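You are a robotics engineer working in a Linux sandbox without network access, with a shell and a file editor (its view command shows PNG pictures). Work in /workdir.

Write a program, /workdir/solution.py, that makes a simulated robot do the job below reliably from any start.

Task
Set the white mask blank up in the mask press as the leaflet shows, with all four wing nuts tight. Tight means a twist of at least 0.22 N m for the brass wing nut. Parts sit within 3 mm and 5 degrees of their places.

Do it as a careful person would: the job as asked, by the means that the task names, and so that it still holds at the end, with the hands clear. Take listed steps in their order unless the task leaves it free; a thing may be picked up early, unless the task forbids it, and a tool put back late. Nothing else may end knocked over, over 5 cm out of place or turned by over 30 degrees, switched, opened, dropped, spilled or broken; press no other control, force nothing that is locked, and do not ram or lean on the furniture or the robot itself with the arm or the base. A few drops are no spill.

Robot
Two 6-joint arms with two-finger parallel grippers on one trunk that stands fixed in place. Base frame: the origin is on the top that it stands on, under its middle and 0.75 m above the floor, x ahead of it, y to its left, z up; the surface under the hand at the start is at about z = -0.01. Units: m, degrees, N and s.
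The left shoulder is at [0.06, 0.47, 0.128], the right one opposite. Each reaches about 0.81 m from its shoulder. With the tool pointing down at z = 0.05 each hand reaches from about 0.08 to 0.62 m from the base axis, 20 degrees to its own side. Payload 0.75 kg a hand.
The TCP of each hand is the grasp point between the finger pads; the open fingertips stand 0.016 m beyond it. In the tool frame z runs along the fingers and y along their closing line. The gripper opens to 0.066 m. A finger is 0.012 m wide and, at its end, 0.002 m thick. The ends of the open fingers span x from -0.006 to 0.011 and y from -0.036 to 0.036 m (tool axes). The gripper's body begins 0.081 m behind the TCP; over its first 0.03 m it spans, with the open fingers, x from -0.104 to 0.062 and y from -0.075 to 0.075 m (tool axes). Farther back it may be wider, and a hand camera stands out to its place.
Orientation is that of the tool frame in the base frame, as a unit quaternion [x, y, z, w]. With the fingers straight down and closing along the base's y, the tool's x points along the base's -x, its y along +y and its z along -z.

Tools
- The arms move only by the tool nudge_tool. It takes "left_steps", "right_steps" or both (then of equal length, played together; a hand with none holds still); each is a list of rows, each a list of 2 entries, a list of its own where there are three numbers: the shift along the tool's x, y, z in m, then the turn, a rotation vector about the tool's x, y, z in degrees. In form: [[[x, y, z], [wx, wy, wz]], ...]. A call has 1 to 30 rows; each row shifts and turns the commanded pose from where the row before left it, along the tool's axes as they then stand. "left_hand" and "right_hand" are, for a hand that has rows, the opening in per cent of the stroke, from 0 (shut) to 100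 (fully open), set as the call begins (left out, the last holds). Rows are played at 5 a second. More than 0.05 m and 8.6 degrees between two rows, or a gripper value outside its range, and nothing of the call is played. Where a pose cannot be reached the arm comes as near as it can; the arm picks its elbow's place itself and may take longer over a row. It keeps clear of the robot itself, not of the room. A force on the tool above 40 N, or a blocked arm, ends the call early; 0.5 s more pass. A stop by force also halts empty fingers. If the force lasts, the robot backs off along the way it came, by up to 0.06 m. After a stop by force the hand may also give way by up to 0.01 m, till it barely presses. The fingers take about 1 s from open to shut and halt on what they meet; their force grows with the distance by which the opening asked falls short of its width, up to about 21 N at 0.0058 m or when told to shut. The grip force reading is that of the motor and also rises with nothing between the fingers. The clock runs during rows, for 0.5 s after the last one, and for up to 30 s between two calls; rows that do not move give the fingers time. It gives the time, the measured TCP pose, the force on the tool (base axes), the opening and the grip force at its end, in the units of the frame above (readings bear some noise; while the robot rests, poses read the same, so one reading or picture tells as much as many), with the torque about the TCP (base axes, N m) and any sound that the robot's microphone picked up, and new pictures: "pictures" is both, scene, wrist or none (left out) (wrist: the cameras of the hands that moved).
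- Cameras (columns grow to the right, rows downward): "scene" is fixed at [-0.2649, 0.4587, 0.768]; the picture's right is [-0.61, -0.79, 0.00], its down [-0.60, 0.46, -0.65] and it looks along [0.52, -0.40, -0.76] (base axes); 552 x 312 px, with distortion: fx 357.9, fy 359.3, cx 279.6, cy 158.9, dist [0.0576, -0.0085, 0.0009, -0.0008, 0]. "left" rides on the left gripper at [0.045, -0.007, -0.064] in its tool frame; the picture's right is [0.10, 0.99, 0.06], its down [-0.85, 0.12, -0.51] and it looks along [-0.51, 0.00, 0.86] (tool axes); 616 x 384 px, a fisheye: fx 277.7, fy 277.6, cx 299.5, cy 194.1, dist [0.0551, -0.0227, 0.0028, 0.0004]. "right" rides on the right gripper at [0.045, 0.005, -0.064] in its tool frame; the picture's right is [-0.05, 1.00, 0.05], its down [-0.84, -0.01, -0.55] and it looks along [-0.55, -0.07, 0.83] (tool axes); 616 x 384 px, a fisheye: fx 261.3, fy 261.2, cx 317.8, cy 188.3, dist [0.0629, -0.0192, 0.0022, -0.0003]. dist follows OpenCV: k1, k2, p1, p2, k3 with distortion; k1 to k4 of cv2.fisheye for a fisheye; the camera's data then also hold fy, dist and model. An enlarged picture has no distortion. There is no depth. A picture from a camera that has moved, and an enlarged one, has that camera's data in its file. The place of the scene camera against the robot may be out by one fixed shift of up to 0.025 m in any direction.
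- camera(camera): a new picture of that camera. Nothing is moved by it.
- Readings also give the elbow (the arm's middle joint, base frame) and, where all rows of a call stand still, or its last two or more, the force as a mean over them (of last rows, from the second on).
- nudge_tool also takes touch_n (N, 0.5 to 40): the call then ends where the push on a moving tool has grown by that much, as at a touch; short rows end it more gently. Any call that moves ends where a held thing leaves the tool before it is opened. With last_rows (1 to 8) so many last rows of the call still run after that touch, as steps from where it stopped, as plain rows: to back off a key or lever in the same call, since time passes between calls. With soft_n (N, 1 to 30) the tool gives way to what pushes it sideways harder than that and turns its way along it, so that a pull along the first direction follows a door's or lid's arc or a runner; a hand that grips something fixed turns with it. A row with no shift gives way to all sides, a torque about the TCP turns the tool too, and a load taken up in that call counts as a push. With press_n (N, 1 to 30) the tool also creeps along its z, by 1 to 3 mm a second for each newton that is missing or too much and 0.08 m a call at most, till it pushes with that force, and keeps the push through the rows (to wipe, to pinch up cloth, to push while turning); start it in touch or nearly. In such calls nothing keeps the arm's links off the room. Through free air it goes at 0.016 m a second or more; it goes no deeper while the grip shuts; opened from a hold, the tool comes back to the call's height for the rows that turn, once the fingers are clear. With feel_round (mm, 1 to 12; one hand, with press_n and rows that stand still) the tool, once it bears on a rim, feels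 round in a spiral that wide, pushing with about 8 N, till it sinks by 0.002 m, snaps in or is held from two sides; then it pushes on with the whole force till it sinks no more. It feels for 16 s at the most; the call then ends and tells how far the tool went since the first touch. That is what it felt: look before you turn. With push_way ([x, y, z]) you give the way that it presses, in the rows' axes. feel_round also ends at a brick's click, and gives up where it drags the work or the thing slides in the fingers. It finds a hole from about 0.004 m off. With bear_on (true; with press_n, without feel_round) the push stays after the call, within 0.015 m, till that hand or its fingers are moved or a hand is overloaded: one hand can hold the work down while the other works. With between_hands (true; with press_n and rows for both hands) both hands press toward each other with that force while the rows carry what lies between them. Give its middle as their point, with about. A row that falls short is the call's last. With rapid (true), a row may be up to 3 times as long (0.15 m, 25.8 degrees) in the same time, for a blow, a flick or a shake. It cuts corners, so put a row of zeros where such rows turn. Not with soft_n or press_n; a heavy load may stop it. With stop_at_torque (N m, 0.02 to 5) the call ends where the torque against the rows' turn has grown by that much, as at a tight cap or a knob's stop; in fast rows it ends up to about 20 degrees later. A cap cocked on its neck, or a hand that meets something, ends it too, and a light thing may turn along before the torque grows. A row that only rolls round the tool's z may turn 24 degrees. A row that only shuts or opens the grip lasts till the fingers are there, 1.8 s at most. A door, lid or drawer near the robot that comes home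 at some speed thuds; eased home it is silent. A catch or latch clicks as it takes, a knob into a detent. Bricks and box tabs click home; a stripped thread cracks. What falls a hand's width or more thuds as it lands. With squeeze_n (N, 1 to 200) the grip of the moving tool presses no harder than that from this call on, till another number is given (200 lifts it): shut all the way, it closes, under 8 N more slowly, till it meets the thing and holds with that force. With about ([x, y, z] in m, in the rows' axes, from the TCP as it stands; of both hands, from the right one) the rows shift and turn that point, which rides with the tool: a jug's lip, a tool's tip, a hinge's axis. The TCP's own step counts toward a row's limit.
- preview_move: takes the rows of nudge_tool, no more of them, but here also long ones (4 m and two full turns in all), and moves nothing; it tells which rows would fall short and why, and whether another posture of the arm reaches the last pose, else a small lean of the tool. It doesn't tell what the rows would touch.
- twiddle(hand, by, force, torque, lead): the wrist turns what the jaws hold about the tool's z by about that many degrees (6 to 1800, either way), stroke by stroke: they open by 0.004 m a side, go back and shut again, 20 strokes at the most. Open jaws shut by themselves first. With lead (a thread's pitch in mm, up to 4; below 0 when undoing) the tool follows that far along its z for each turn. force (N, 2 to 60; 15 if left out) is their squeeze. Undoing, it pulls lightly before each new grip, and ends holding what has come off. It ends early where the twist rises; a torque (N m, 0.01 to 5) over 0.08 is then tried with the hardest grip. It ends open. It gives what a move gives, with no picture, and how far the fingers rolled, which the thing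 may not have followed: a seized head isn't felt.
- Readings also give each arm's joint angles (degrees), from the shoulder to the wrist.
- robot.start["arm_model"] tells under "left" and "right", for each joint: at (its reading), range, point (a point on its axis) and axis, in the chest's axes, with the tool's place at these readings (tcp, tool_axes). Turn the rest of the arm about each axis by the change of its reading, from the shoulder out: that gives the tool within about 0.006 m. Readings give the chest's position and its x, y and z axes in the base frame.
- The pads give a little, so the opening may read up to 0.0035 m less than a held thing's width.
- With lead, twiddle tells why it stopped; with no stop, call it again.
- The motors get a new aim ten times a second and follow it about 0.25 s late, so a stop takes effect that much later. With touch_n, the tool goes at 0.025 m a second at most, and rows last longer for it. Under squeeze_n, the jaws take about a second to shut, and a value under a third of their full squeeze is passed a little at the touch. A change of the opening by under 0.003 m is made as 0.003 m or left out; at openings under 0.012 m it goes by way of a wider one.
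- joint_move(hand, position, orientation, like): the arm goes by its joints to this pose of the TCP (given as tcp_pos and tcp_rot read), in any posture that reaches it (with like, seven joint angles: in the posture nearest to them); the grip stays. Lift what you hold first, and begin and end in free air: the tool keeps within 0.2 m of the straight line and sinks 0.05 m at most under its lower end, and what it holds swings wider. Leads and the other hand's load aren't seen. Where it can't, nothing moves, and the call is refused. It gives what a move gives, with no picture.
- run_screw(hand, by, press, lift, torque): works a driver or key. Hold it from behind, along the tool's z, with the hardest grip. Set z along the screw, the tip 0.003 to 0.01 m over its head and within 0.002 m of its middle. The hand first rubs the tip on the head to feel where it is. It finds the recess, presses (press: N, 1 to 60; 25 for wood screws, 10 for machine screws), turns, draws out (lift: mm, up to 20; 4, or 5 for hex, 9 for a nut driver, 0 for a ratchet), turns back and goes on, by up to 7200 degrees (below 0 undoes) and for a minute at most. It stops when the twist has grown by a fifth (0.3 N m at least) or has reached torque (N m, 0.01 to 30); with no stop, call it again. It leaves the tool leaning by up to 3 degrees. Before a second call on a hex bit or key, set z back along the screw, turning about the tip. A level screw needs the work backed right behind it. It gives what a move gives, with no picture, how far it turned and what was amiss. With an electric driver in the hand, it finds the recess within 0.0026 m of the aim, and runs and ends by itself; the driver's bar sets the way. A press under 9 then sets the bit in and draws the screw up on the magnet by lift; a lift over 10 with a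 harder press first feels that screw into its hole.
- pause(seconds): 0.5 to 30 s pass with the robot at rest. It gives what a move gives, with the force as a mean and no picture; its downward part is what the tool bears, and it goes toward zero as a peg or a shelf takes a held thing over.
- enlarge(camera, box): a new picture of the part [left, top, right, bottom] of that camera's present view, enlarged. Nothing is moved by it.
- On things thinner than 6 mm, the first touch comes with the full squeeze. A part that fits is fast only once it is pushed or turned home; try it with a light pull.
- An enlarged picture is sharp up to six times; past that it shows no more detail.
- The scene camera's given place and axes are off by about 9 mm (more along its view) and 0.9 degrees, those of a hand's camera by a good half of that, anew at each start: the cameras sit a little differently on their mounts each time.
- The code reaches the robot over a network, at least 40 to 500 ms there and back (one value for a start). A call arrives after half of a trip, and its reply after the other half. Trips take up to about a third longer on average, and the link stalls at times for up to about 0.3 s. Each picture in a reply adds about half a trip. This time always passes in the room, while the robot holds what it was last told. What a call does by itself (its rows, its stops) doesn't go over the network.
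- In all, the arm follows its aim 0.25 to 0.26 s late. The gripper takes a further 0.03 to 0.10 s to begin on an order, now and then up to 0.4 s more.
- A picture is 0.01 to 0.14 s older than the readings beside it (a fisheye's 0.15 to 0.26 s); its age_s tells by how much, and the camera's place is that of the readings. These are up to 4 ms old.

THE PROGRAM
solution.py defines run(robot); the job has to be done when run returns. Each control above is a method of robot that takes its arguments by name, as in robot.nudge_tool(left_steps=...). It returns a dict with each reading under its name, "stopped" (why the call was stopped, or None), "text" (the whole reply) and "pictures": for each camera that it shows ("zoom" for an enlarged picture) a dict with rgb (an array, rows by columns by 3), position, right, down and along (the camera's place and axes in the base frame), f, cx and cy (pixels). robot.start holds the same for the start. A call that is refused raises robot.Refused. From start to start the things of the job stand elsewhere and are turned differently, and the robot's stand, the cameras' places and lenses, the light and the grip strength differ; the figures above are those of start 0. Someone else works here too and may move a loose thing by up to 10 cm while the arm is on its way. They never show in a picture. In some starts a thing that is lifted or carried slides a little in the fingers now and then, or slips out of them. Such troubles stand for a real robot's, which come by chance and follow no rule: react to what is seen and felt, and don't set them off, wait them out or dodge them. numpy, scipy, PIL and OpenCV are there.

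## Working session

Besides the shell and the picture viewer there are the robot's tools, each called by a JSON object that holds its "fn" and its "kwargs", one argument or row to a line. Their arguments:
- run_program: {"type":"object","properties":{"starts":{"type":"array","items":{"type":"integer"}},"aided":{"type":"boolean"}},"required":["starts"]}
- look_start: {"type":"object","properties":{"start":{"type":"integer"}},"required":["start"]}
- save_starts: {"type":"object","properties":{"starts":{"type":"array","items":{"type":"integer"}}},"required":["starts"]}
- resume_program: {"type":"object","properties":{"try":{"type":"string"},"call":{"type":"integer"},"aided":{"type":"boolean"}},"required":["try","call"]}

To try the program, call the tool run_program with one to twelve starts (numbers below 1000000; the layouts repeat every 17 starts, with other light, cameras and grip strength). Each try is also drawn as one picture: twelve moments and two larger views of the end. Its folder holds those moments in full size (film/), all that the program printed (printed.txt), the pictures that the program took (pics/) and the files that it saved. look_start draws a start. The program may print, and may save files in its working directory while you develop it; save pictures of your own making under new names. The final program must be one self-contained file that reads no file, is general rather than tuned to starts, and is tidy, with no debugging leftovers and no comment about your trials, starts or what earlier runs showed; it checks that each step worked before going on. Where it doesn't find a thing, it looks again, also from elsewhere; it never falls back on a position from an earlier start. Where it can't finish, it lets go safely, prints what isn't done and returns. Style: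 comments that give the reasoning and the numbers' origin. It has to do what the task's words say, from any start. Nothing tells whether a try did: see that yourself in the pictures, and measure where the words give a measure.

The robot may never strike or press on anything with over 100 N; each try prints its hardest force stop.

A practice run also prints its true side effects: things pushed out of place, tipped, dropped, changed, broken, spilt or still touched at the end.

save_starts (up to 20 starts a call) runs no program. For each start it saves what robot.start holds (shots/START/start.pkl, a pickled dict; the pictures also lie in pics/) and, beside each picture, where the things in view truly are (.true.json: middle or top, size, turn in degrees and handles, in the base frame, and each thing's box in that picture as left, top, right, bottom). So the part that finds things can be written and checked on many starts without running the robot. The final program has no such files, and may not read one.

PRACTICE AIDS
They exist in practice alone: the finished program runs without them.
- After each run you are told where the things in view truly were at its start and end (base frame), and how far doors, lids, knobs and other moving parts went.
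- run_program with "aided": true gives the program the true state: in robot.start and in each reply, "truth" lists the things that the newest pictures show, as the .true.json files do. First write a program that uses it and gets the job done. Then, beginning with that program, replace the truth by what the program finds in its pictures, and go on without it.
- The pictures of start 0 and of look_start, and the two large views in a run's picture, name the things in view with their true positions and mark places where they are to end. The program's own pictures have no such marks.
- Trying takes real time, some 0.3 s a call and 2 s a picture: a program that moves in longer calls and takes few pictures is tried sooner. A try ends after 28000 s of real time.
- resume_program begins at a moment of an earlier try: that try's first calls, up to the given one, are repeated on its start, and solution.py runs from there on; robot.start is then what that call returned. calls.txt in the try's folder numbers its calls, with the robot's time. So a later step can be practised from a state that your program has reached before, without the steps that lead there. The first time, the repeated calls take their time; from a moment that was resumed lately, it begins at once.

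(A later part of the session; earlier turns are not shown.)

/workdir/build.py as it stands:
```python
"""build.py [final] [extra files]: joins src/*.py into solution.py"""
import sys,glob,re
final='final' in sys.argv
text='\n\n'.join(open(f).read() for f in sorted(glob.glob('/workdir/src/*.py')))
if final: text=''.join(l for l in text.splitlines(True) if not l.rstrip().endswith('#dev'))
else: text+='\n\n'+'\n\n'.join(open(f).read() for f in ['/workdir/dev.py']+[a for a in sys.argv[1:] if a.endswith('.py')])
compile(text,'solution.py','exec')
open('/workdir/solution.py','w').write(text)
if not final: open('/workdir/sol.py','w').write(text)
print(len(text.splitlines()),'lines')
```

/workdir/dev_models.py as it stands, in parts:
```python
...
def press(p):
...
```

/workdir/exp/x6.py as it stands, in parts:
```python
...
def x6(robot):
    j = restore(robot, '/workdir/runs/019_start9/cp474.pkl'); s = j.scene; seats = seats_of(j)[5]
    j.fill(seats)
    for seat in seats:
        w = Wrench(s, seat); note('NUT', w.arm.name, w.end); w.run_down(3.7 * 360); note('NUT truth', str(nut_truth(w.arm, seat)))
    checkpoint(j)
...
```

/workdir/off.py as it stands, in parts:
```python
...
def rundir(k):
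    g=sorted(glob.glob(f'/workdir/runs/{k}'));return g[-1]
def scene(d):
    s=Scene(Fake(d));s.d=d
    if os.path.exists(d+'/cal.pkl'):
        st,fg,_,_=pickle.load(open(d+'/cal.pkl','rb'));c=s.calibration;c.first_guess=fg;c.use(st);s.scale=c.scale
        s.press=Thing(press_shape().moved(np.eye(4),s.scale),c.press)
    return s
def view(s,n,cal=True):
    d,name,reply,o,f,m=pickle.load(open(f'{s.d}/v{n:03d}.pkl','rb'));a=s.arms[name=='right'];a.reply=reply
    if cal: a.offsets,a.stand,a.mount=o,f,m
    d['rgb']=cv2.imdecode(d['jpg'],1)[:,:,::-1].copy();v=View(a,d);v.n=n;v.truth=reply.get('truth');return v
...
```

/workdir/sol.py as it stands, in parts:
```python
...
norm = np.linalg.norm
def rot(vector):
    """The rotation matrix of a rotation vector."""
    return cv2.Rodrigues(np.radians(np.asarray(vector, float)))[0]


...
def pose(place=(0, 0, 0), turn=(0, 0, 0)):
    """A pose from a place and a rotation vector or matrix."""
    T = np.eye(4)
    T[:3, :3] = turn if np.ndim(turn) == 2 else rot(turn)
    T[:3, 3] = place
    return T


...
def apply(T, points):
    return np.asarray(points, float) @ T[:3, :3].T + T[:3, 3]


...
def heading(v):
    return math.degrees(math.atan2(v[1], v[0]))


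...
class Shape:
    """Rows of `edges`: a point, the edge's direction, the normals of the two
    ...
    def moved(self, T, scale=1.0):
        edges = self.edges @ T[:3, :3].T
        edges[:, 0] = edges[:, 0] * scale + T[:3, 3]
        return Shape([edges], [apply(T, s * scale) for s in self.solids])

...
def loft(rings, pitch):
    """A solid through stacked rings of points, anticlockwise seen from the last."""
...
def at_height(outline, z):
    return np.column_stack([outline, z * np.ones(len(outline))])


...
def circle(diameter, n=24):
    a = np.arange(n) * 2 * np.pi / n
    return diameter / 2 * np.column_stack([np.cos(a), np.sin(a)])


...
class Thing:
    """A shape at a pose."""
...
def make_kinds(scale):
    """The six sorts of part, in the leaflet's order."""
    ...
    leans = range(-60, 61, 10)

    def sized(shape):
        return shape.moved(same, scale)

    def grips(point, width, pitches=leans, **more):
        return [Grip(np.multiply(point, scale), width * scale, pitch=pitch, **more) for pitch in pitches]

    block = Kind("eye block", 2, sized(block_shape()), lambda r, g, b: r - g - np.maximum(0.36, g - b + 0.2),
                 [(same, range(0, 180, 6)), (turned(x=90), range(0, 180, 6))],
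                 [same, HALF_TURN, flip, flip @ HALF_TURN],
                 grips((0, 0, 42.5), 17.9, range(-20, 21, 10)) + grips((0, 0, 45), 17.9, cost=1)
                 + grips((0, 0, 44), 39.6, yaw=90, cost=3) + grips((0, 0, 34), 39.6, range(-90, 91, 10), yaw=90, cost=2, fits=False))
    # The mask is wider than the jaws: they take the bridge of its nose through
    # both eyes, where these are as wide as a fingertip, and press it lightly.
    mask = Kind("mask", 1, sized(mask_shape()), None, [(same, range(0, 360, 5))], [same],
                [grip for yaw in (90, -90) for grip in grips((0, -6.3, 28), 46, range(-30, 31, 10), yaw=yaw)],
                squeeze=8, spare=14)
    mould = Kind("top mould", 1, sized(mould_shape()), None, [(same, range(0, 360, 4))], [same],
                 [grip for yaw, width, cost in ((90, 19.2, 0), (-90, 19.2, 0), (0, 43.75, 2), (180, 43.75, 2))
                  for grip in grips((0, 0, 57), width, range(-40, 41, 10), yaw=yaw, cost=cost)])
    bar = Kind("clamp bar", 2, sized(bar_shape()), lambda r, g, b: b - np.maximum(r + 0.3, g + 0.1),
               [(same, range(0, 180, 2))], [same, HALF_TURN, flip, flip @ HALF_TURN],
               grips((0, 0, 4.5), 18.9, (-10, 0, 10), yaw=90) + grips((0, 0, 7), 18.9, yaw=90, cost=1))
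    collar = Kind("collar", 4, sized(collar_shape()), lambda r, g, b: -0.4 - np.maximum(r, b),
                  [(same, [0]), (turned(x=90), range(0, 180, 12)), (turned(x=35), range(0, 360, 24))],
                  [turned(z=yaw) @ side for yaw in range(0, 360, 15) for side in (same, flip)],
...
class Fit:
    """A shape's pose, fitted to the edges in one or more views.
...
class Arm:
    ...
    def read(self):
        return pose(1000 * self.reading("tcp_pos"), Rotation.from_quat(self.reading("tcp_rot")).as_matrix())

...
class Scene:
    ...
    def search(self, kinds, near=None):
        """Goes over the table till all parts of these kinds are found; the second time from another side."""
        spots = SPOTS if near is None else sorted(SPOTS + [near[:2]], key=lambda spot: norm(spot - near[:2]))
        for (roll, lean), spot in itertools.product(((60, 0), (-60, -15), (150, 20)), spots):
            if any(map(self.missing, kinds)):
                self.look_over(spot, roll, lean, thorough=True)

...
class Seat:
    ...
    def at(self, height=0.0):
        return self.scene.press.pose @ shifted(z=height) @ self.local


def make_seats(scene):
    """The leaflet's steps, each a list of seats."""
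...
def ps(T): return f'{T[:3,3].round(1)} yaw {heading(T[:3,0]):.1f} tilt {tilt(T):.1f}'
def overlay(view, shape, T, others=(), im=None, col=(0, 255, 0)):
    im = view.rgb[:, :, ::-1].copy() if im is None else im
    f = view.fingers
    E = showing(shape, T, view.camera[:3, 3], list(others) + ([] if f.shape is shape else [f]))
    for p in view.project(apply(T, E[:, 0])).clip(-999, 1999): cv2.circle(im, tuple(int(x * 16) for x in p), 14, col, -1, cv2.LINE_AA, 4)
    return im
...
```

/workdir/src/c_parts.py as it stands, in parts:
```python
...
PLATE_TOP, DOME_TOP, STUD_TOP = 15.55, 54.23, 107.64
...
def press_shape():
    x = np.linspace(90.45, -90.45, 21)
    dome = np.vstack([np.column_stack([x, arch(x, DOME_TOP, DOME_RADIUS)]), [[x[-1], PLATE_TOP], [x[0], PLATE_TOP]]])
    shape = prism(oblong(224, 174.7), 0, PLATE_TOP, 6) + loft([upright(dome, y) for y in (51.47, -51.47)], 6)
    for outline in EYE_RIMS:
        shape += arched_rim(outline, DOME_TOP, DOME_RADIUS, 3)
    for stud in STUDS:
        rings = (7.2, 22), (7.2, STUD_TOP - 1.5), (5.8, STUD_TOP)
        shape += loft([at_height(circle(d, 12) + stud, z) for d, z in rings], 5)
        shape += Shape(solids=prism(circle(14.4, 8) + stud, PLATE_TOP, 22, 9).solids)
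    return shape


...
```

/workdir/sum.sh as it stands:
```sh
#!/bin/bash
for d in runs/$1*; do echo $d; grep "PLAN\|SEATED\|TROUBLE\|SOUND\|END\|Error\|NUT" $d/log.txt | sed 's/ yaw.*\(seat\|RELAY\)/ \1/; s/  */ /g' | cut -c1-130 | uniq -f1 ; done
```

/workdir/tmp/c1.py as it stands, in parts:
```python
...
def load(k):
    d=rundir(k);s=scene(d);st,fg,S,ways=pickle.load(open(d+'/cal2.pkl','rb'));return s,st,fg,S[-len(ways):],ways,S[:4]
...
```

```bash
cd /workdir && ./sum.sh 024_start29 | tail -42
```

```text
 210s c265 PLAN clamp bar right 1.33 from [ 202. -270. 10.] to [303.3 -92.3 86.9] seat w 19.70 lean 0.00 0.66 0.67
 256s c315 SEATED clamp bar [ 0.57 0.14 -0.54 1.49 0.06 0.26]
 256s c315 PLAN clamp bar right 6.98 from [ 275. -262. 5.] to [322.3 65.5 87.1] seat w 19.70 lean 40.00 1.79 2.42
 292s c353 SEATED clamp bar [-1.31 0.22 -1.36 0.06 1.84 -0.13]
 292s c353 PLAN collar left 1.13 from [281. 254. 8.] to [250.9 73.5 100.4] seat w 18.83 lean 0.00 0.63 0.50
 321s c385 SEATED collar [ 0.85 0.24 -1.67 -1.4 0.15 -0.04]
 321s c385 PLAN collar left 1.39 from [327. 376. 11.] to [392.9 57.2 100.6] seat w 18.83 lean 0.00 0.63 0.75
 359s c424 SEATED collar [-0.35 1.24 3.35 -4.08 -1.22 -0.07]
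 359s c424 TROUBLE the collar does not sit right
 366s c430 PLAN collar left 1.90 from [212. 402. 3.] to [393. 57.2 101.1] seat w 18.83 lean 10.00 0.92 0.87
 571s c528 TROUBLE the collar does not go in
 586s c538 PLAN collar left 2.23 from [211. 401. 2.] to [232.3 -83.9 100.3] seat w 18.83 lean 10.00 0.92 1.20
 626s c577 SEATED collar [-0.55 0.52 -0.31 -0.4 0.07 0.04]
 627s c577 PLAN collar left 3.67 from [393. 58. 100.] to [393.3 57.1 100.9] seat w 18.83 lean 0.00 2.25 1.42
 630s c581 TROUBLE the collar is no longer where it was
 637s c587 PLAN collar left 4.35 from [393. 56. 99.] to [393.3 57.1 100.9] seat w 18.83 lean 0.00 3.42 0.93
 641s c591 TROUBLE the collar is no longer where it was
 648s c597 PLAN collar left 3.19 from [393. 57. 100.] to [393.3 57.1 100.9] seat w 18.83 lean 0.00 2.25 0.94
 652s c601 TROUBLE the collar is no longer where it was
 659s c607 PLAN collar left 4.22 from [393. 56. 100.] to [393.3 57.1 100.9] seat w 18.83 lean 0.00 2.29 0.93
 711s c652 SEATED collar [ 0.3 -1.01 -0.33 0.6 1. 0.08]
 713s c652 PLAN collar left 6.48 from [482. 226. 3.] to [ 374.1 -100.6 101. ] seat w 18.83 lean 30.00 7.98 1.50
 755s c693 SEATED collar [ 0.1 -0.03 -1.88 -0.02 -0.34 -0.19]
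 755s c693 PLAN wing nut left 1.09 from [348. 244. 15.] to [252.2 75. 113.6] seat w 41.06 lean 0.00 0.56 0.53
 791s c727 SEATED wing nut [ 0.17 -0.31 -0.31 -0.11 1.03 0.24]
 791s c727 PLAN wing nut left 1.45 from [292. 366. 13.] to [393.5 57. 113.6] seat w 41.06 lean 10.00 0.64 0.70
 837s c764 SEATED wing nut [ 0.21 -0.71 -0.57 -0.77 0.35 0.16]
 838s c764 PLAN wing nut left 2.75 from [203. 283. 5.] to [232.7 -83.4 114. ] seat w 41.06 lean 20.00 0.80 1.51
 879s c799 SEATED wing nut [ 0.02 0.05 -0.05 -0.05 0.92 -0.9 ]
 879s c799 PLAN wing nut right 4.73 from [ 265. -153. 14.] to [ 375.3 -100.7 114.2] seat w 41.06 lean 30.00 2.68 1.05
 922s c830 SEATED wing nut [-0.85 -2.12 -3.08 -0.43 0.15 0.58]
 922s c830 TROUBLE the wing nut does not sit right
 929s c834 PLAN wing nut right 1.87 from [ 375. -101. 122.] to [ 375.6 -101.1 114. ] seat w 41.06 lean 0.00 0.59 1.27
1125s c917 TROUBLE the wing nut does not go in
1159s c936 PLAN wing nut right 1.51 from [230. -84. 121.] to [ 378.5 -107.9 116.4] seat w 41.06 lean 10.00 0.80 0.60
1234s c963 SOUND [heard: thud]
1234s c963 TROUBLE the right arm was stopped
1315s c1019 PLAN wing nut right 10.19 from [251. 70. 122.] to [ 378.5 -107.9 116.4] seat w 17.78 lean 40.00 5.78 1.63
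1621s c1089 SEATED wing nut [ 2.04 0.8 -0.88 3.16 -1.17 -1.67]
1621s c1089 TROUBLE the wing nut does not sit right
1625s c1093 TROUBLE no wing nut can be reached
1625s c1093 END cpu 47.01
```

View /workdir/runs/024_start29/film.png

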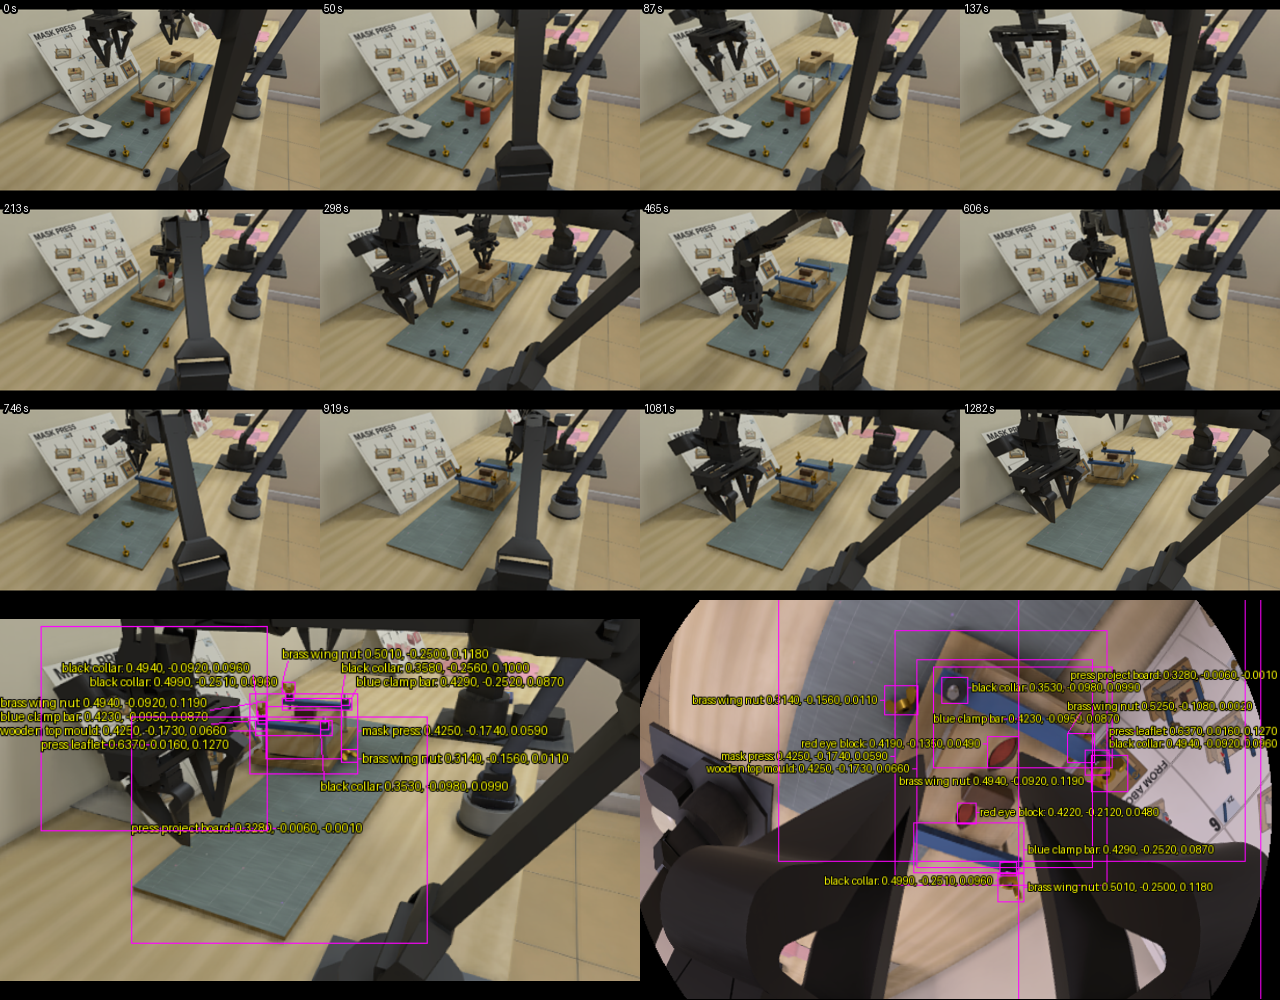

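```bash
cd /workdir && awk '{c=substr($2,2)+0; if (c>=815 && c<=872) print}' runs/024_start29/log.txt | sed 's/  */ /g' | cut -c1-150 | head -70
```

```text
 906s c817 v159 press r score 0.90 n 82 [313. -13.3 6.1] yaw -96.7 tilt 0.2
 906s c817 press moved [ 0.05 -0.86 -0.2 0.04 -0.01 0.02] [1.08]
 906s c817 v159 held r score 0.87 n 132 [ 376.8 -102.2 136.1] yaw 81.8 tilt 1.2
 906s c817 held moved [-0.14 -0.03 0.12] [ 0.26 -0.85 1.35]
 907s c818 settle 1 [-0.87 0.1 1.7 ]
 910s c820 v160 press r score 0.90 n 85 [312.6 -12.9 5.8] yaw -96.8 tilt 0.2
 910s c820 press moved [-0.19 -0.26 -0.18 -0.01 -0.03 -0.02] [1.59 1.39]
 910s c820 v160 held r score 0.85 n 132 [ 373.6 -101. 126.5] yaw 83.0 tilt 0.3
 910s c820 held moved [-0.06 -0.04 0.13] [0.08 0.07 0.14]
 912s c823 settle 3 [ 0.01 -0.29 0.05]
 913s c824 lower 6.30 [-0.09 -0.52 5.68] [-1.2 -2.3 1.1]
 916s c825 lower 1.68 [-0.41 -0.37 1.69] [-0.1 -1.1 2.6]
 922s c830 v161 press r score 0.79 n 168 [312.6 -12.5 5.5] yaw -96.6 tilt 0.1
 922s c830 press moved [-0.62 -0.18 -0.23 -0.07 0. 0.12] [1.08]
 922s c830 v161 seated r score 0.85 n 164 [ 373.6 -100. 107.9] yaw -96.0 tilt 0.3
 922s c830 SEATED wing nut [-0.85 -2.12 -3.08 -0.43 0.15 0.58]
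 922s c830 TROUBLE the wing nut does not sit right
 927s c832 hints wing nut [0.61]
 929s c834 v163 rec_nut[0.89_0.46_0.48_0.46] r score 0.89 n 171 [ 374.6 -100.6 111.5] yaw 84.3 tilt 0.6
 929s c834 FOUND wing nut [ 374.59 -100.67 122.04] [ 374.6 -100.6 111.5] yaw 84.3 tilt 0.6
 929s c834 PLAN wing nut right 1.87 from [ 375. -101. 122.] to [ 375.6 -101.1 114. ] yaw -96.6 tilt 0.1 seat w 41.06 lean 0.00 0.59 1.27
 935s c839 v164 rec_nut[0.92] r score 0.92 n 174 [ 374.3 -100.6 111.9] yaw 84.2 tilt 0.4
 935s c839 examine [-0.18 0.07 0.43] 0.92 [ 374.3 -100.6 111.9] yaw 84.2 tilt 0.4
 936s c840 settle 1 [ 0.82 -0.86 0.28]
 937s c842 v165 near r score 0.92 n 174 [ 374.4 -100.8 111.9] yaw 84.4 tilt 0.7
 937s c842 examine [-0.02 -0.08 0.25] 0.91 [ 374.5 -100.7 112.1] yaw 84.2 tilt 0.5
 938s c844 settle 1 [ 0.16 -0.61 -0.61]
 944s c845 gripped 40.00 41.06 29.00
 950s c848 v166 held r score 0.86 n 160 [373.7 -99.8 152.1] yaw 84.9 tilt 2.4
 950s c848 held moved [ 0.23 -0.16 1.34] [ 0.59 1.96 -0.06]
 952s c851 v167 press r score 0.84 n 146 [309.7 -12.2 4.9] yaw -97.3 tilt 0.2
 952s c851 press moved [ 0.08 -2.97 -0.6 0.05 0.11 -0.73] [1.9]
 952s c851 v167 held r score 0.87 n 162 [ 376.9 -103.4 134.7] yaw 83.5 tilt 0.7
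 952s c851 held moved [ 0.09 -0.03 -0.13] [-0.43 -0.34 -0.15]
 954s c853 settle 2 [ 0.55 -0.45 1.83]
 955s c855 v168 press r score 0.64 n 192 [309.7 -13.6 5.3] yaw -97.4 tilt 0.6
 955s c855 press moved [ 0.83 0.16 0.5 0.15 -0.01 -0.07] [4.17 3.25]
 955s c855 v168 held r score 0.89 n 162 [ 372.5 -104.2 126.7] yaw 82.5 tilt 0.4
 955s c855 held moved [-0.06 -0.02 0.13] [ 0.14 0.12 -0.01]
 956s c856 settle 1 [ 0.27 -0.24 -0.5 ]
 957s c857 lower 6.14 [-0.31 0.4 6.1 ] [0.4 0.2 3.5]
 959s c858 lower 2.10 [-0.72 0.74 5.8 ] [4.6 3.8 5.8]
 963s c859 lower 1.80 [-0.83 1.05 5.73] [ 6.3 6. 10.4]
 967s c860 lower 1.73 [-0.77 0.97 5.76] [3. 3.8 8.7]
 971s c861 lower 1.73 [-1.72 1.2 5.79] [ -7.4 -10.9 -1.1]
 975s c862 lower 1.73 [-1.45 0.42 5.56] [10.3 11.4 3.7]
 978s c863 lower 1.56 [-0.41 0.21 5.84] [-5.1 -4.7 4.2]
 982s c864 lower 1.56 [-2.08 1.66 5.57] [-9.3 -9.2 0.4]
 986s c865 lower 1.56 [-2.06 1.66 5.47] [3.8 1.4 4.8]
 990s c866 lower 1.47 [-2.17 1.61 5.43] [ 9.2 10. 5.1]
 994s c867 lower 1.43 [-1.29 0.11 5.54] [10.9 10.4 3.6]
 998s c868 lower 1.43 [-0.61 -0.78 5.74] [3.8 5.6 9. ]
1001s c869 lower 1.43 [-0.24 -1.01 5.73] [-3.1 -2.2 5.7]
```

```bash
cd /workdir && cat mont.py | head -30; ls runs/024_start29 | grep seated; ./py -c "
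import pickle,glob
f=sorted(glob.glob('/workdir/runs/024_start26/v*.pkl'))[-1]
r=pickle.load(open(f,'rb'))[2]
for t in r['truth']:
    if 'nut' in t['name'] or t['name']=='mask press': print(t)
"
```

```text
import sys,cv2,numpy as np
def mont(files,cols,out,scale=1):
    ims=[cv2.imread(f) if isinstance(f,str) else f for f in files]
    ims=[cv2.resize(i,None,fx=scale,fy=scale,interpolation=cv2.INTER_CUBIC if scale>1 else cv2.INTER_AREA) for i in ims]
    h=max(i.shape[0] for i in ims);w=max(i.shape[1] for i in ims)
    rows=(len(ims)+cols-1)//cols
    M=np.zeros((rows*h,cols*w,3),np.uint8)
    for k,i in enumerate(ims):
        M[k//cols*h:k//cols*h+i.shape[0],k%cols*w:k%cols*w+i.shape[1]]=i
    cv2.imwrite(out,M)
if __name__=='__main__':
    mont(sys.argv[4:],int(sys.argv[2]),sys.argv[1],float(sys.argv[3]))
o055_seated.jpg
o061_seated.jpg
o067_seated.jpg
o073_seated.jpg
o079_seated.jpg
o085_seated.jpg
o091_seated.jpg
o097_seated.jpg
o116_seated.jpg
o131_seated.jpg
o137_seated.jpg
o143_seated.jpg
o149_seated.jpg
o155_seated.jpg
o161_seated.jpg
o211_seated.jpg
{'name': 'mask press', 'centre': [0.254, 0.002, 0.062], 'size': [0.222, 0.173, 0.109], 'yaw': -82.0, 'tilt': 0, 'foot_top_z': [0.008, 0.117]}
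{'name': 'brass wing nut', 'centre': [0.176, 0.067, 0.114], 'size': [0.039, 0.017, 0.02], 'yaw': 131.0, 'tilt': 0, 'foot_top_z': [0.103, 0.124]}
{'name': 'brass wing nut', 'centre': [0.31, 0.086, 0.114], 'size': [0.039, 0.017, 0.02], 'yaw': -47.0, 'tilt': 0, 'foot_top_z': [0.103, 0.124]}
{'name': 'brass wing nut', 'centre': [0.331, -0.063, 0.114], 'size': [0.039, 0.017, 0.02], 'yaw': 109.0, 'tilt': 0, 'foot_top_z': [0.103, 0.124]}
{'name': 'brass wing nut', 'centre': [0.198, -0.082, 0.114], 'size': [0.039, 0.017, 0.02], 'yaw': 107.0, 'tilt': 0, 'foot_top_z': [0.103, 0.124]}
```

```bash
cd /workdir && d=runs/024_start29; ./py mont.py tmp/m.png 3 0.8 $d/o159_press.jpg $d/o161_press.jpg $d/o167_press.jpg $d/o168_press.jpg $d/o097_seated.jpg $d/o170_press.jpg
```

```text
(no output)
```

View /workdir/tmp/m.png

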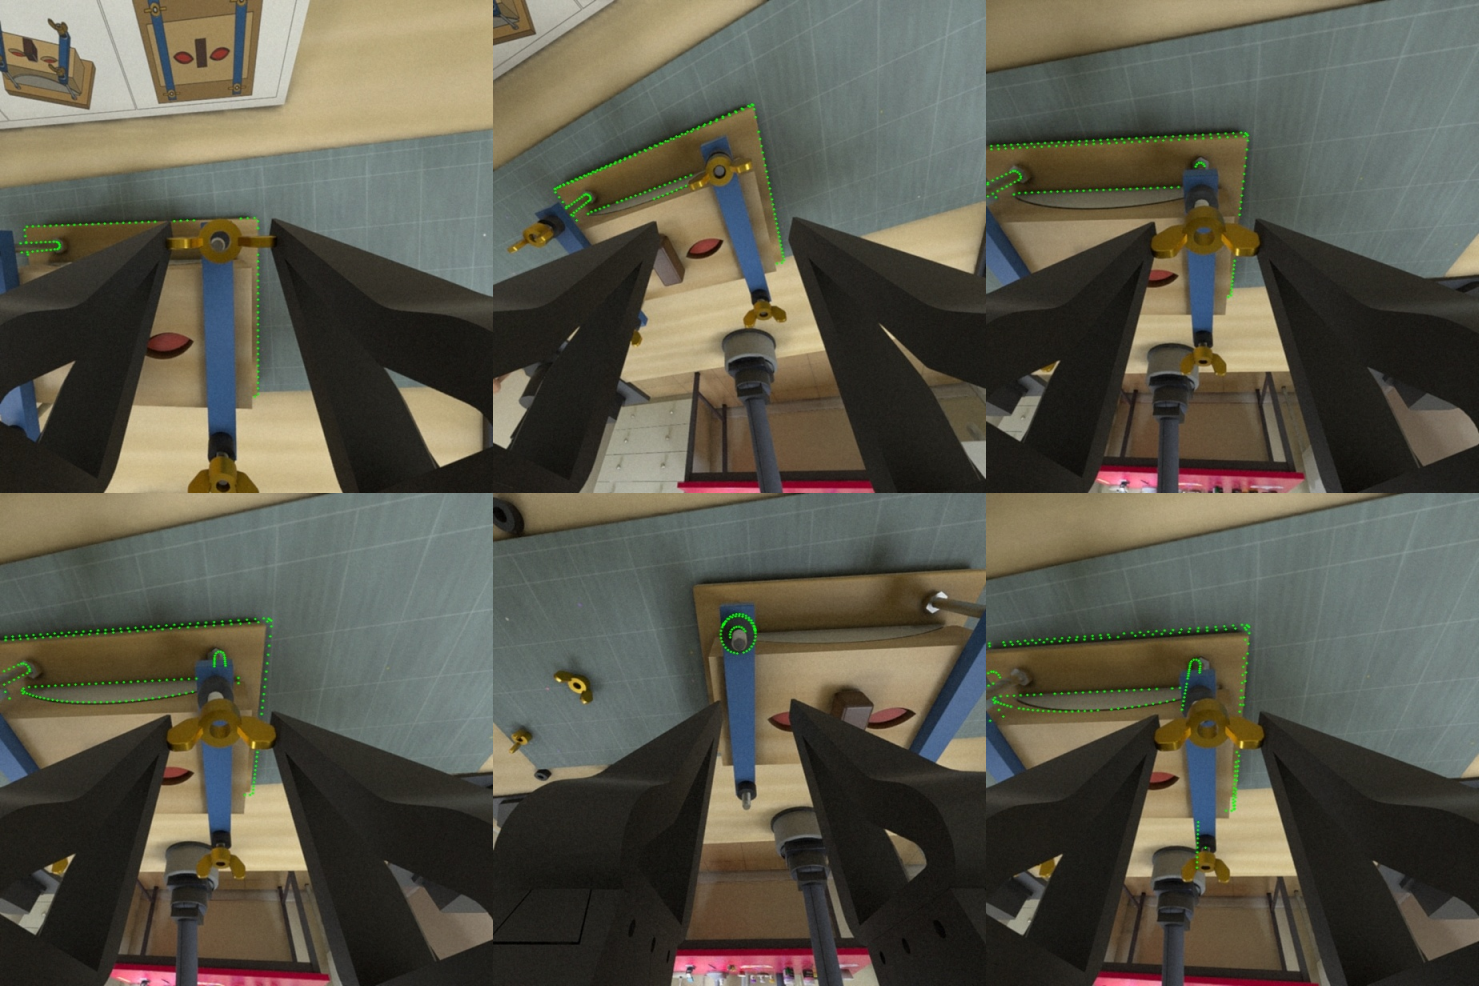

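```bash
cd /workdir
cat > exp/asm.py <<'EOF'
from off import *
import re
SAVE[0]=None
def parse(l):
    m=re.search(r'\[([^\]]*)\] yaw (\S+) tilt',l[l.index(' n '):]);return pose([float(x) for x in m[1].split()],(0,0,float(m[2])))
def events(k,last=9999):
    """(view number, logged press pose, fitted seats, target seat, held pose)"""
    d=rundir(k);s=scene(d);s.kinds=make_kinds(s.scale);seats=sum(make_seats(s),[]);L=open(d+'/log.txt').read().split('\n');done=[];out=[];tg=None
    for i,l in enumerate(L):
        w=l.split()
        if len(w)<4 or not w[1].startswith('c'): continue
        if int(w[1][1:])>last: break
        if w[2]=='PLAN' and ' seat ' in l:
            p=np.array([float(x) for x in re.search(r'to \[([^\]]*)\]',l)[1].split()])
            tg=min((x for x in seats if x.kind.name.split()[0]==w[3]),key=lambda x:norm(x.at()[:2,3]-p[:2]))
        if w[3]=='press' and w[2][0]=='v':
            n=int(w[2][1:]);nx=[x for x in L[i+1:i+4] if f'v{n} ' in x]
            held=parse(nx[0]) if nx and ' held ' in nx[0] else None
            if nx and ' seated ' in nx[0] and tg not in done: done.append(tg)
            out.append((n,parse(l),[x for x in done if not (held is not None and x is tg)],tg,held))
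    return s,out
if __name__=='__main__':
  for k,last in (('019_start9',9999),('019_start12',9999),('024_start26',9999),('024_start29',880)):
    s,ev=events(k,last);P0=s.press.pose;P=P0.copy();print(k,ps(P0))
    for n,T,done,tg,held in ev:
        v=view(s,n,cal=False)
        shape=s.press.shape
        for x in done: shape+=(x.kind.shape if x.kind.name not in('top mould','mask','eye block') else Shape(solids=x.kind.shape.solids)).moved(x.local)
        others=[Thing(tg.kind.shape,held)] if held is not None else []
        start=pose((*P[:2,3],P0[2,3]),rot((0,0,heading(P[:3,0])-heading(P0[:3,0])))@P0[:3,:3])
        f=Fit([v],shape,start,2.5,(3,3,0.5,0.1,0.1,1.5),others);P=f.pose
        tip=apply(tg.local,(0,0,tg.entry))
        if len(done)>=3: print(n,v.arm.name[0],tg.kind.name[-3:],'H' if held is not None else ' ',f'{f.score:.2f}',f.count,(apply(P,tip)-apply(P0,tip)).round(1),round(heading(P[:3,0])-heading(P0[:3,0]),1),'old',(apply(T,tip)-apply(P0,tip)).round(1))
        if n in (159,161,167,168,97,170) and k.endswith('29'): cv2.imwrite(f'tmp/a{n}.jpg',overlay(v,shape,f.pose,others))
EOF
./py exp/asm.py > tmp/asm.txt; grep -A200 024_start29 tmp/asm.txt | sed 's/  */ /g'
```

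```text
024_start29 [312.7 -13.5 6.2] yaw -96.7 tilt 0.0
67 l ask 0.92 362 [ 0.4 0.3 -0.2] 0.0 old [ 0.4 0.3 -0.3]
71 r uld H 0.88 109 [ 0. -0. -0.3] 0.1 old [ 0.1 0. -0.4]
72 r uld H 0.85 50 [-0.4 0. -0.2] 0.1 old [-0.4 -0.1 -0.4]
73 r uld 0.78 285 [-0.1 -0. -0.6] 0.0 old [-0.4 -0.1 -1. ]
77 r bar H 0.99 40 [-0.1 0.2 0. ] -0.1 old [ 0.1 0. -0.8]
78 r bar H 0.94 37 [-0. 0.3 0. ] -0.1 old [ 0.2 0. -0.8]
79 r bar 0.85 345 [ 0.7 -0.3 -0.3] 0.1 old [ 0.3 0.1 -0.5]
83 r bar H 0.92 102 [-0.1 0.6 -0.2] 0.1 old [ 0. 0.5 -0.1]
84 r bar H 0.95 71 [-0.2 0.8 -0.2] 0.1 old [-0.2 0.6 -0. ]
85 r bar 0.85 283 [-0.3 -0. 0.7] 0.2 old [-0.2 -0.1 -0.1]
89 l lar H 0.86 146 [0.6 0.6 0.1] 0.1 old [ 0.4 -0.1 -0.1]
90 l lar H 0.86 122 [ 0.6 0.6 -0. ] 0.2 old [ 0.6 -0. 0. ]
91 l lar 0.73 137 [0.7 0.3 0.3] -0.0 old [ 0.2 -0.1 0.1]
95 l lar H 0.82 276 [-0.4 1.1 -0.4] 0.1 old [-0.4 0.4 0.2]
96 l lar H 0.82 268 [-0. 0.8 -0.4] 0.1 old [ 0. -0. 0.2]
97 l lar 0.79 291 [0.6 0.8 0. ] 0.0 old [0.8 0.1 0.1]
103 l lar H 0.73 187 [-0.1 0.9 -0.2] 0.1 old [ 0.1 -0. 0.1]
104 l lar H 0.78 170 [-0.1 0.8 -0.4] 0.1 old [ 0.3 -0.1 0.2]
105 l lar H 0.81 186 [-0.3 0.9 -0.1] 0.3 old [ 0.1 -0.1 0.1]
106 l lar H 0.83 173 [-0.5 0.9 -0.3] 0.2 old [-0. -0.2 0.2]
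107 l lar H 0.83 189 [-0.2 0.9 -0.2] 0.2 old [ 0.4 -0.3 0. ]
108 l lar H 0.83 171 [-0. 0.8 0.1] 0.2 old [0.3 0.1 0.1]
114 l lar H 0.90 102 [ 1. -0.3 -0.2] 0.3 old [0.8 0. 0.1]
115 l lar H 0.93 81 [ 1. -0.4 -0. ] 0.3 old [1. 0.1 0.2]
116 l lar 0.86 162 [ 0.7 0. -0.1] 0.0 old [ 0.8 -0. 0.1]
129 l lar H 0.85 121 [-0.3 0.5 0.1] 0.0 old [-0.2 -0.6 0.2]
130 l lar H 0.87 103 [-0.1 0.8 -0.3] -0.0 old [ 0.1 -0.4 0.2]
131 l lar 0.76 124 [-0.2 0.3 0. ] -0.2 old [ 0.4 -0.3 0.2]
135 l lar H 0.84 89 [-0.2 0.9 -0.6] 0.2 old [-0.5 0.4 0.2]
136 l lar H 0.85 84 [-0.3 1.1 -0.9] 0.2 old [-0.3 0.7 0.1]
137 l lar 0.82 111 [-0.4 1.1 -0.5] 0.2 old [-0.3 0.4 0.1]
141 l nut H 0.84 143 [-0. 0.4 -0.3] 0.2 old [ 0.6 -0.1 0. ]
142 l nut H 0.85 119 [-0. 0.5 -0.3] 0.2 old [ 0.5 -0.1 0. ]
143 l nut 0.79 194 [ 0.3 -0. -0.4] 0.1 old [ 0.7 -0.3 0.1]
147 l nut H 0.76 288 [-0.3 1.1 0.2] 0.1 old [0.3 0.2 0.3]
148 l nut H 0.76 276 [-0.4 0.8 0.1] 0.1 old [ 0.2 -0.1 0.3]
149 l nut 0.77 336 [ 0.1 0.6 -0.3] -0.0 old [ 0.7 -0.1 0.2]
153 l nut H 0.88 98 [0.2 0.5 0.1] -0.2 old [0.7 0.3 0.3]
154 l nut H 0.91 74 [0.2 0.4 0.1] -0.2 old [0.8 0.2 0.1]
155 l nut 0.81 123 [0.6 0.1 0.2] -0.1 old [1.2 0.1 0.1]
159 r nut H 0.83 113 [-0.1 0.2 0.6] -0.0 old [ 0.3 0.2 -0.1]
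160 r nut H 0.82 102 [-0. 0.3 0. ] -0.0 old [-0.2 0.5 -0.4]
161 r nut 0.76 321 [ 0.1 0.3 -0. ] -0.0 old [ 0.1 1.1 -0.7]
167 r nut H 0.80 187 [-2.4 -1.2 -0. ] -0.7 old [-3.9 0.6 -1.3]
168 r nut H 0.79 186 [-2.6 -1.2 0.3] -0.7 old [-4. -0.9 -0.9]
169 r nut H 0.80 195 [-2.7 -1.3 -0.1] -0.7 old [-7. 7.6 -2.6]
170 r nut H 0.78 184 [-2.7 -1.3 0.1] -0.7 old [-12.4 17.4 -5.4]
```

```bash
cd /workdir && python3 - <<'EOF'
s=open('src/c_parts.py').read()
s=s.replace("""        rings = (7.2, 22), (7.2, STUD_TOP - 1.5), (5.8, STUD_TOP)
        shape += loft([at_height(circle(d, 12) + stud, z) for d, z in rings], 5)
""","""        rings = (7.2, 22), (7.2, STUD_TOP - 1.5), (5.8, STUD_TOP)
        shape += loft([at_height(circle(d, 12) + stud, z) for d, z in rings], 2.5)
""")
open('src/c_parts.py','w').write(s)
s=open('exp/asm.py').read()
s=s.replace(";P=f.pose\n",""";A=f.pose
        start=pose((*A[:2,3],P0[2,3]),rot((0,0,heading(A[:3,0])-heading(P0[:3,0])))@P0[:3,:3]);others=others+[Thing(x.kind.shape,A@x.local) for x in done];shape=s.press.shape
        f=Fit([v],shape,start,1,(0.7,0.7,0.3,0.05,0.05,0.3),others);P=f.pose
""").replace("'old',","'asm',(apply(A,tip)-apply(P0,tip)).round(1),'old',")
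s=s.replace("print(k,ps(P0))","print(k,ps(P0));R=[]").replace("        if n in (159","        R.append([apply(X,tip)-apply(P0,tip) for X in (P,A,T)])\n        if n in (159")
s+="    R=np.array(R);print('STEP rms new/asm/old',np.sqrt(np.mean(np.diff(R[9:-4],axis=0)**2,0)).round(2).tolist())\n"
open('exp/asm.py','w').write(s)
EOF
python3 build.py exp/x8.py; ./py exp/asm.py > tmp/asm.txt; grep STEP tmp/asm.txt;  grep -A200 024_start29 tmp/asm.txt | sed 's/  */ /g' | grep " H " | cut -c1-48 | paste - - ; ./py mont.py tmp/m.png 3 0.7 tmp/a159.jpg tmp/a168.jpg tmp/a97.jpg
```

```text
1909 lines
STEP rms new/asm/old [[0.49, 0.32, 0.06], [0.54, 0.33, 0.4], [0.25, 0.27, 0.17]]
STEP rms new/asm/old [[0.34, 0.32, 0.12], [0.36, 0.29, 0.27], [3.58, 0.63, 0.23]]
STEP rms new/asm/old [[0.31, 0.25, 0.09], [0.31, 0.37, 0.41], [0.31, 0.31, 0.19]]
STEP rms new/asm/old [[0.42, 0.28, 0.11], [0.44, 0.44, 0.33], [0.44, 0.29, 0.17]]
71 r uld H 0.85 133 [ 0. -0.1 -0.2] 0.2 asm [ 0.	72 r uld H 0.81 75 [-0.4 0. -0.1] 0.1 asm [-0.4 
77 r bar H 0.99 37 [-0.1 0.2 0. ] -0.1 asm [-0.1	78 r bar H 0.91 34 [-0.1 0.3 0. ] -0.2 asm [-0.1
83 r bar H 0.94 51 [-0.1 0.5 0. ] 0.0 asm [-0.2 	84 r bar H 0.95 48 [-0.2 0.7 0. ] 0.0 asm [-0.1 
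89 l lar H 0.93 95 [ 0.3 -0. -0. ] 0.1 asm [0.4 	90 l lar H 0.95 85 [ 0.6 0. -0. ] 0.1 asm [ 0.8 
95 l lar H 0.88 168 [-0.5 0.4 0.2] 0.0 asm [-0.3	96 l lar H 0.87 164 [-0.1 0.1 0.2] 0.1 asm [-0. 
103 l lar H 0.86 44 [-0.2 0.5 0.1] 0.2 asm [-0.3	104 l lar H 0.88 25 [ 0.1 0.4 -0. ] 0.1 asm [-0.
105 l lar H 0.90 48 [-0.1 0.4 0.1] 0.2 asm [-0.3	106 l lar H 0.96 34 [-0.2 0.4 0. ] 0.1 asm [-0.4
107 l lar H 0.92 49 [0. 0.4 0. ] 0.2 asm [-0.2 0	108 l lar H 0.92 31 [0.1 0.5 0. ] 0.2 asm [-0.1 
114 l lar H 0.92 47 [ 0.9 -0.1 0. ] 0.1 asm [ 1.	115 l lar H 0.97 23 [ 0.8 -0.2 -0. ] 0.1 asm [ 1
129 l lar H 0.90 47 [-0.3 -0.3 -0. ] -0.1 asm [-	130 l lar H 0.80 40 [ 0.2 0.2 -0. ] -0.2 asm [ 0
135 l lar H 0.82 58 [-0.4 0.5 0.1] 0.0 asm [-0.4	136 l lar H 0.85 49 [-0.3 0.9 0.1] 0.1 asm [-0.4
141 l nut H 0.94 86 [ 0.3 -0. -0. ] 0.1 asm [-0.	142 l nut H 0.97 76 [ 0.3 -0. -0. ] 0.1 asm [-0.
147 l nut H 0.83 144 [0.1 0.3 0.2] -0.1 asm [-0.	148 l nut H 0.86 142 [-0.1 0.1 0.2] -0.0 asm [-0
153 l nut H 0.84 89 [0.4 0.2 0. ] -0.2 asm [0.2 	154 l nut H 0.89 83 [ 0.3 0.2 -0. ] -0.2 asm [0.
159 r nut H 0.87 91 [0.1 0.1 0.1] 0.0 asm [-0.3 	160 r nut H 0.85 97 [0.1 0.2 0.1] 0.0 asm [-0. 0
167 r nut H 0.84 129 [-2.3 -1.3 0.1] -0.7 asm [-	168 r nut H 0.82 125 [-2.6 -1.3 0.1] -0.6 asm [-
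169 r nut H 0.86 137 [-2.5 -1.2 0.1] -0.6 asm [-	170 r nut H 0.79 132 [-2.6 -1.3 0.1] -0.7 asm [-
```

View /workdir/tmp/m.png

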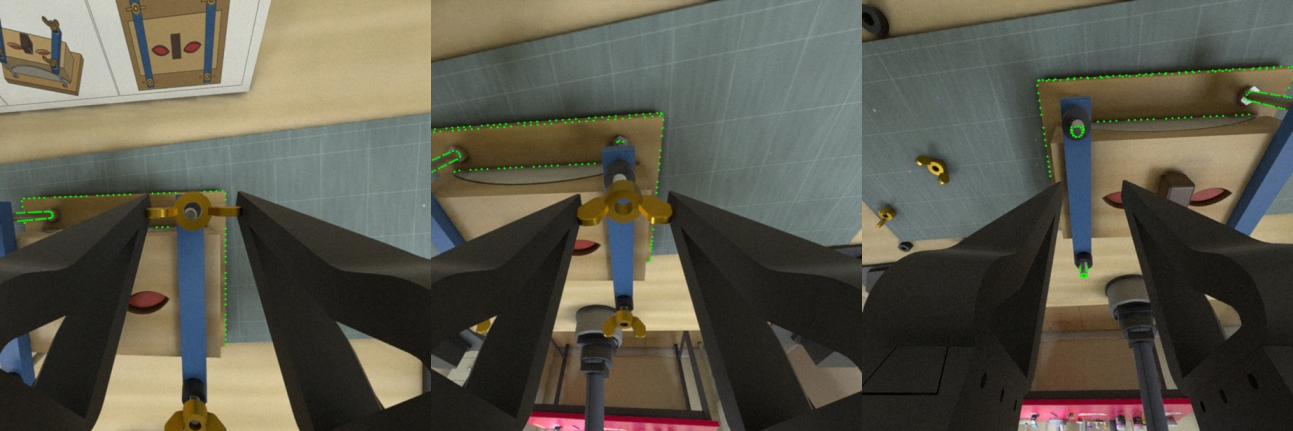

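```bash
cd /workdir && awk '{c=substr($2,2)+0; if (c>=535 && c<=592) print}' runs/024_start26/log.txt | grep -v "examine\|settle" | sed 's/  */ /g' | cut -c1-170 | head -32; grep -c . runs/024_start26/calls.txt; ./py - <<'EOF'
from off import *
s=scene(rundir('024_start26'))
print(s.arms[0].robot.start['text'][:0])
a=s.arms[0];print(a.shoulder,a.given_mount[:3,3])
EOF
```

```text
 558s c536 lower 5.18 [-0.07 0.1 6. ] [0.7 1.1 3.8]
 561s c537 lower 2.00 [-0.37 -0.2 1.98] [1.1 1.8 3.3]
 567s c542 v119 press r score 0.88 n 99 [255.8 -0.9 11.6] yaw -83.7 tilt 0.1
 567s c542 press moved [-0.31 -0.07 -0.13 -0.02 -0.2 0. ] [1.06]
 567s c542 v119 seated r score 0.89 n 170 [196.6 -82.5 109.5] yaw -83.9 tilt 1.0
 567s c542 SEATED wing nut [-0.46 -0.17 -0.9 -0.34 0.88 -0.2 ]
 567s c542 CHECKPOINT 542
 567s c542 PLAN wing nut left 8.31 from [194. 403. 10.] to [331.1 -68.2 113.5] yaw -83.7 tilt 0.1 seat w 16.83 lean 30.00 5.12 1.19
 573s c547 v120 rec_nut[0.91] l score 0.91 n 159 [194.1 402.7 1.1] yaw 77.5 tilt 0.7
 576s c551 v121 near l score 0.91 n 148 [194.1 402.9 0.7] yaw 77.5 tilt 0.5
 577s c552 TROUBLE the left arm was stopped
 578s c554 PLAN wing nut left 9.19 from [194. 403. 11.] to [331.1 -68.2 113.5] yaw -83.7 tilt 0.1 seat w 16.83 lean 30.00 5.99 1.19
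 581s c558 v122 rec_nut[0.92] l score 0.92 n 159 [194.2 402.6 1. ] yaw 77.5 tilt 0.7
 583s c562 v123 near l score 0.91 n 148 [194.1 402.7 0.6] yaw 77.6 tilt 0.5
 584s c563 TROUBLE the left arm was stopped
 586s c565 PLAN wing nut left 8.40 from [194. 403. 10.] to [331.1 -68.2 113.5] yaw -83.7 tilt 0.1 seat w 16.83 lean 30.00 5.20 1.19
 588s c569 v124 rec_nut[0.92] l score 0.92 n 159 [194.3 402.6 1.2] yaw 77.4 tilt 0.6
 590s c572 v125 near l score 0.93 n 147 [194.4 402.9 0.6] yaw 77.5 tilt 0.5
 591s c573 TROUBLE the left arm was stopped
 593s c575 PLAN wing nut left 8.37 from [194. 403. 10.] to [331.1 -68.2 113.5] yaw -83.7 tilt 0.1 seat w 16.83 lean 30.00 5.17 1.19
 596s c579 v126 rec_nut[0.92] l score 0.92 n 159 [194.1 402.4 1.2] yaw 77.5 tilt 0.8
 598s c582 v127 near l score 0.90 n 148 [194.3 402.9 0.7] yaw 77.5 tilt 0.5
 601s c585 gripped 14.80 16.83 32.50
 605s c588 v128 held l score 0.88 n 114 [193.7 403.4 42.1] yaw 74.1 tilt 0.3
 605s c588 held moved [-0.22 0.09 0.97] [ 2.12 -0.02 3.15]
 614s c592 v129 press l score 0.87 n 47 [256.2 -0.6 11.6] yaw -83.9 tilt 0.0
 614s c592 press moved [-0.22 0.42 -0.04 -0.06 -0.03 -0.18] [0.4]
 614s c592 v129 held l score 0.89 n 114 [332.5 -68. 131.3] yaw -83.8 tilt 0.4
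 614s c592 held moved [-0.2 -0.03 0.61] [ 0.65 -0.35 0.27]
1405

[ 60. 470. 128.] [ 44.64  -5.86 -65.44]
```

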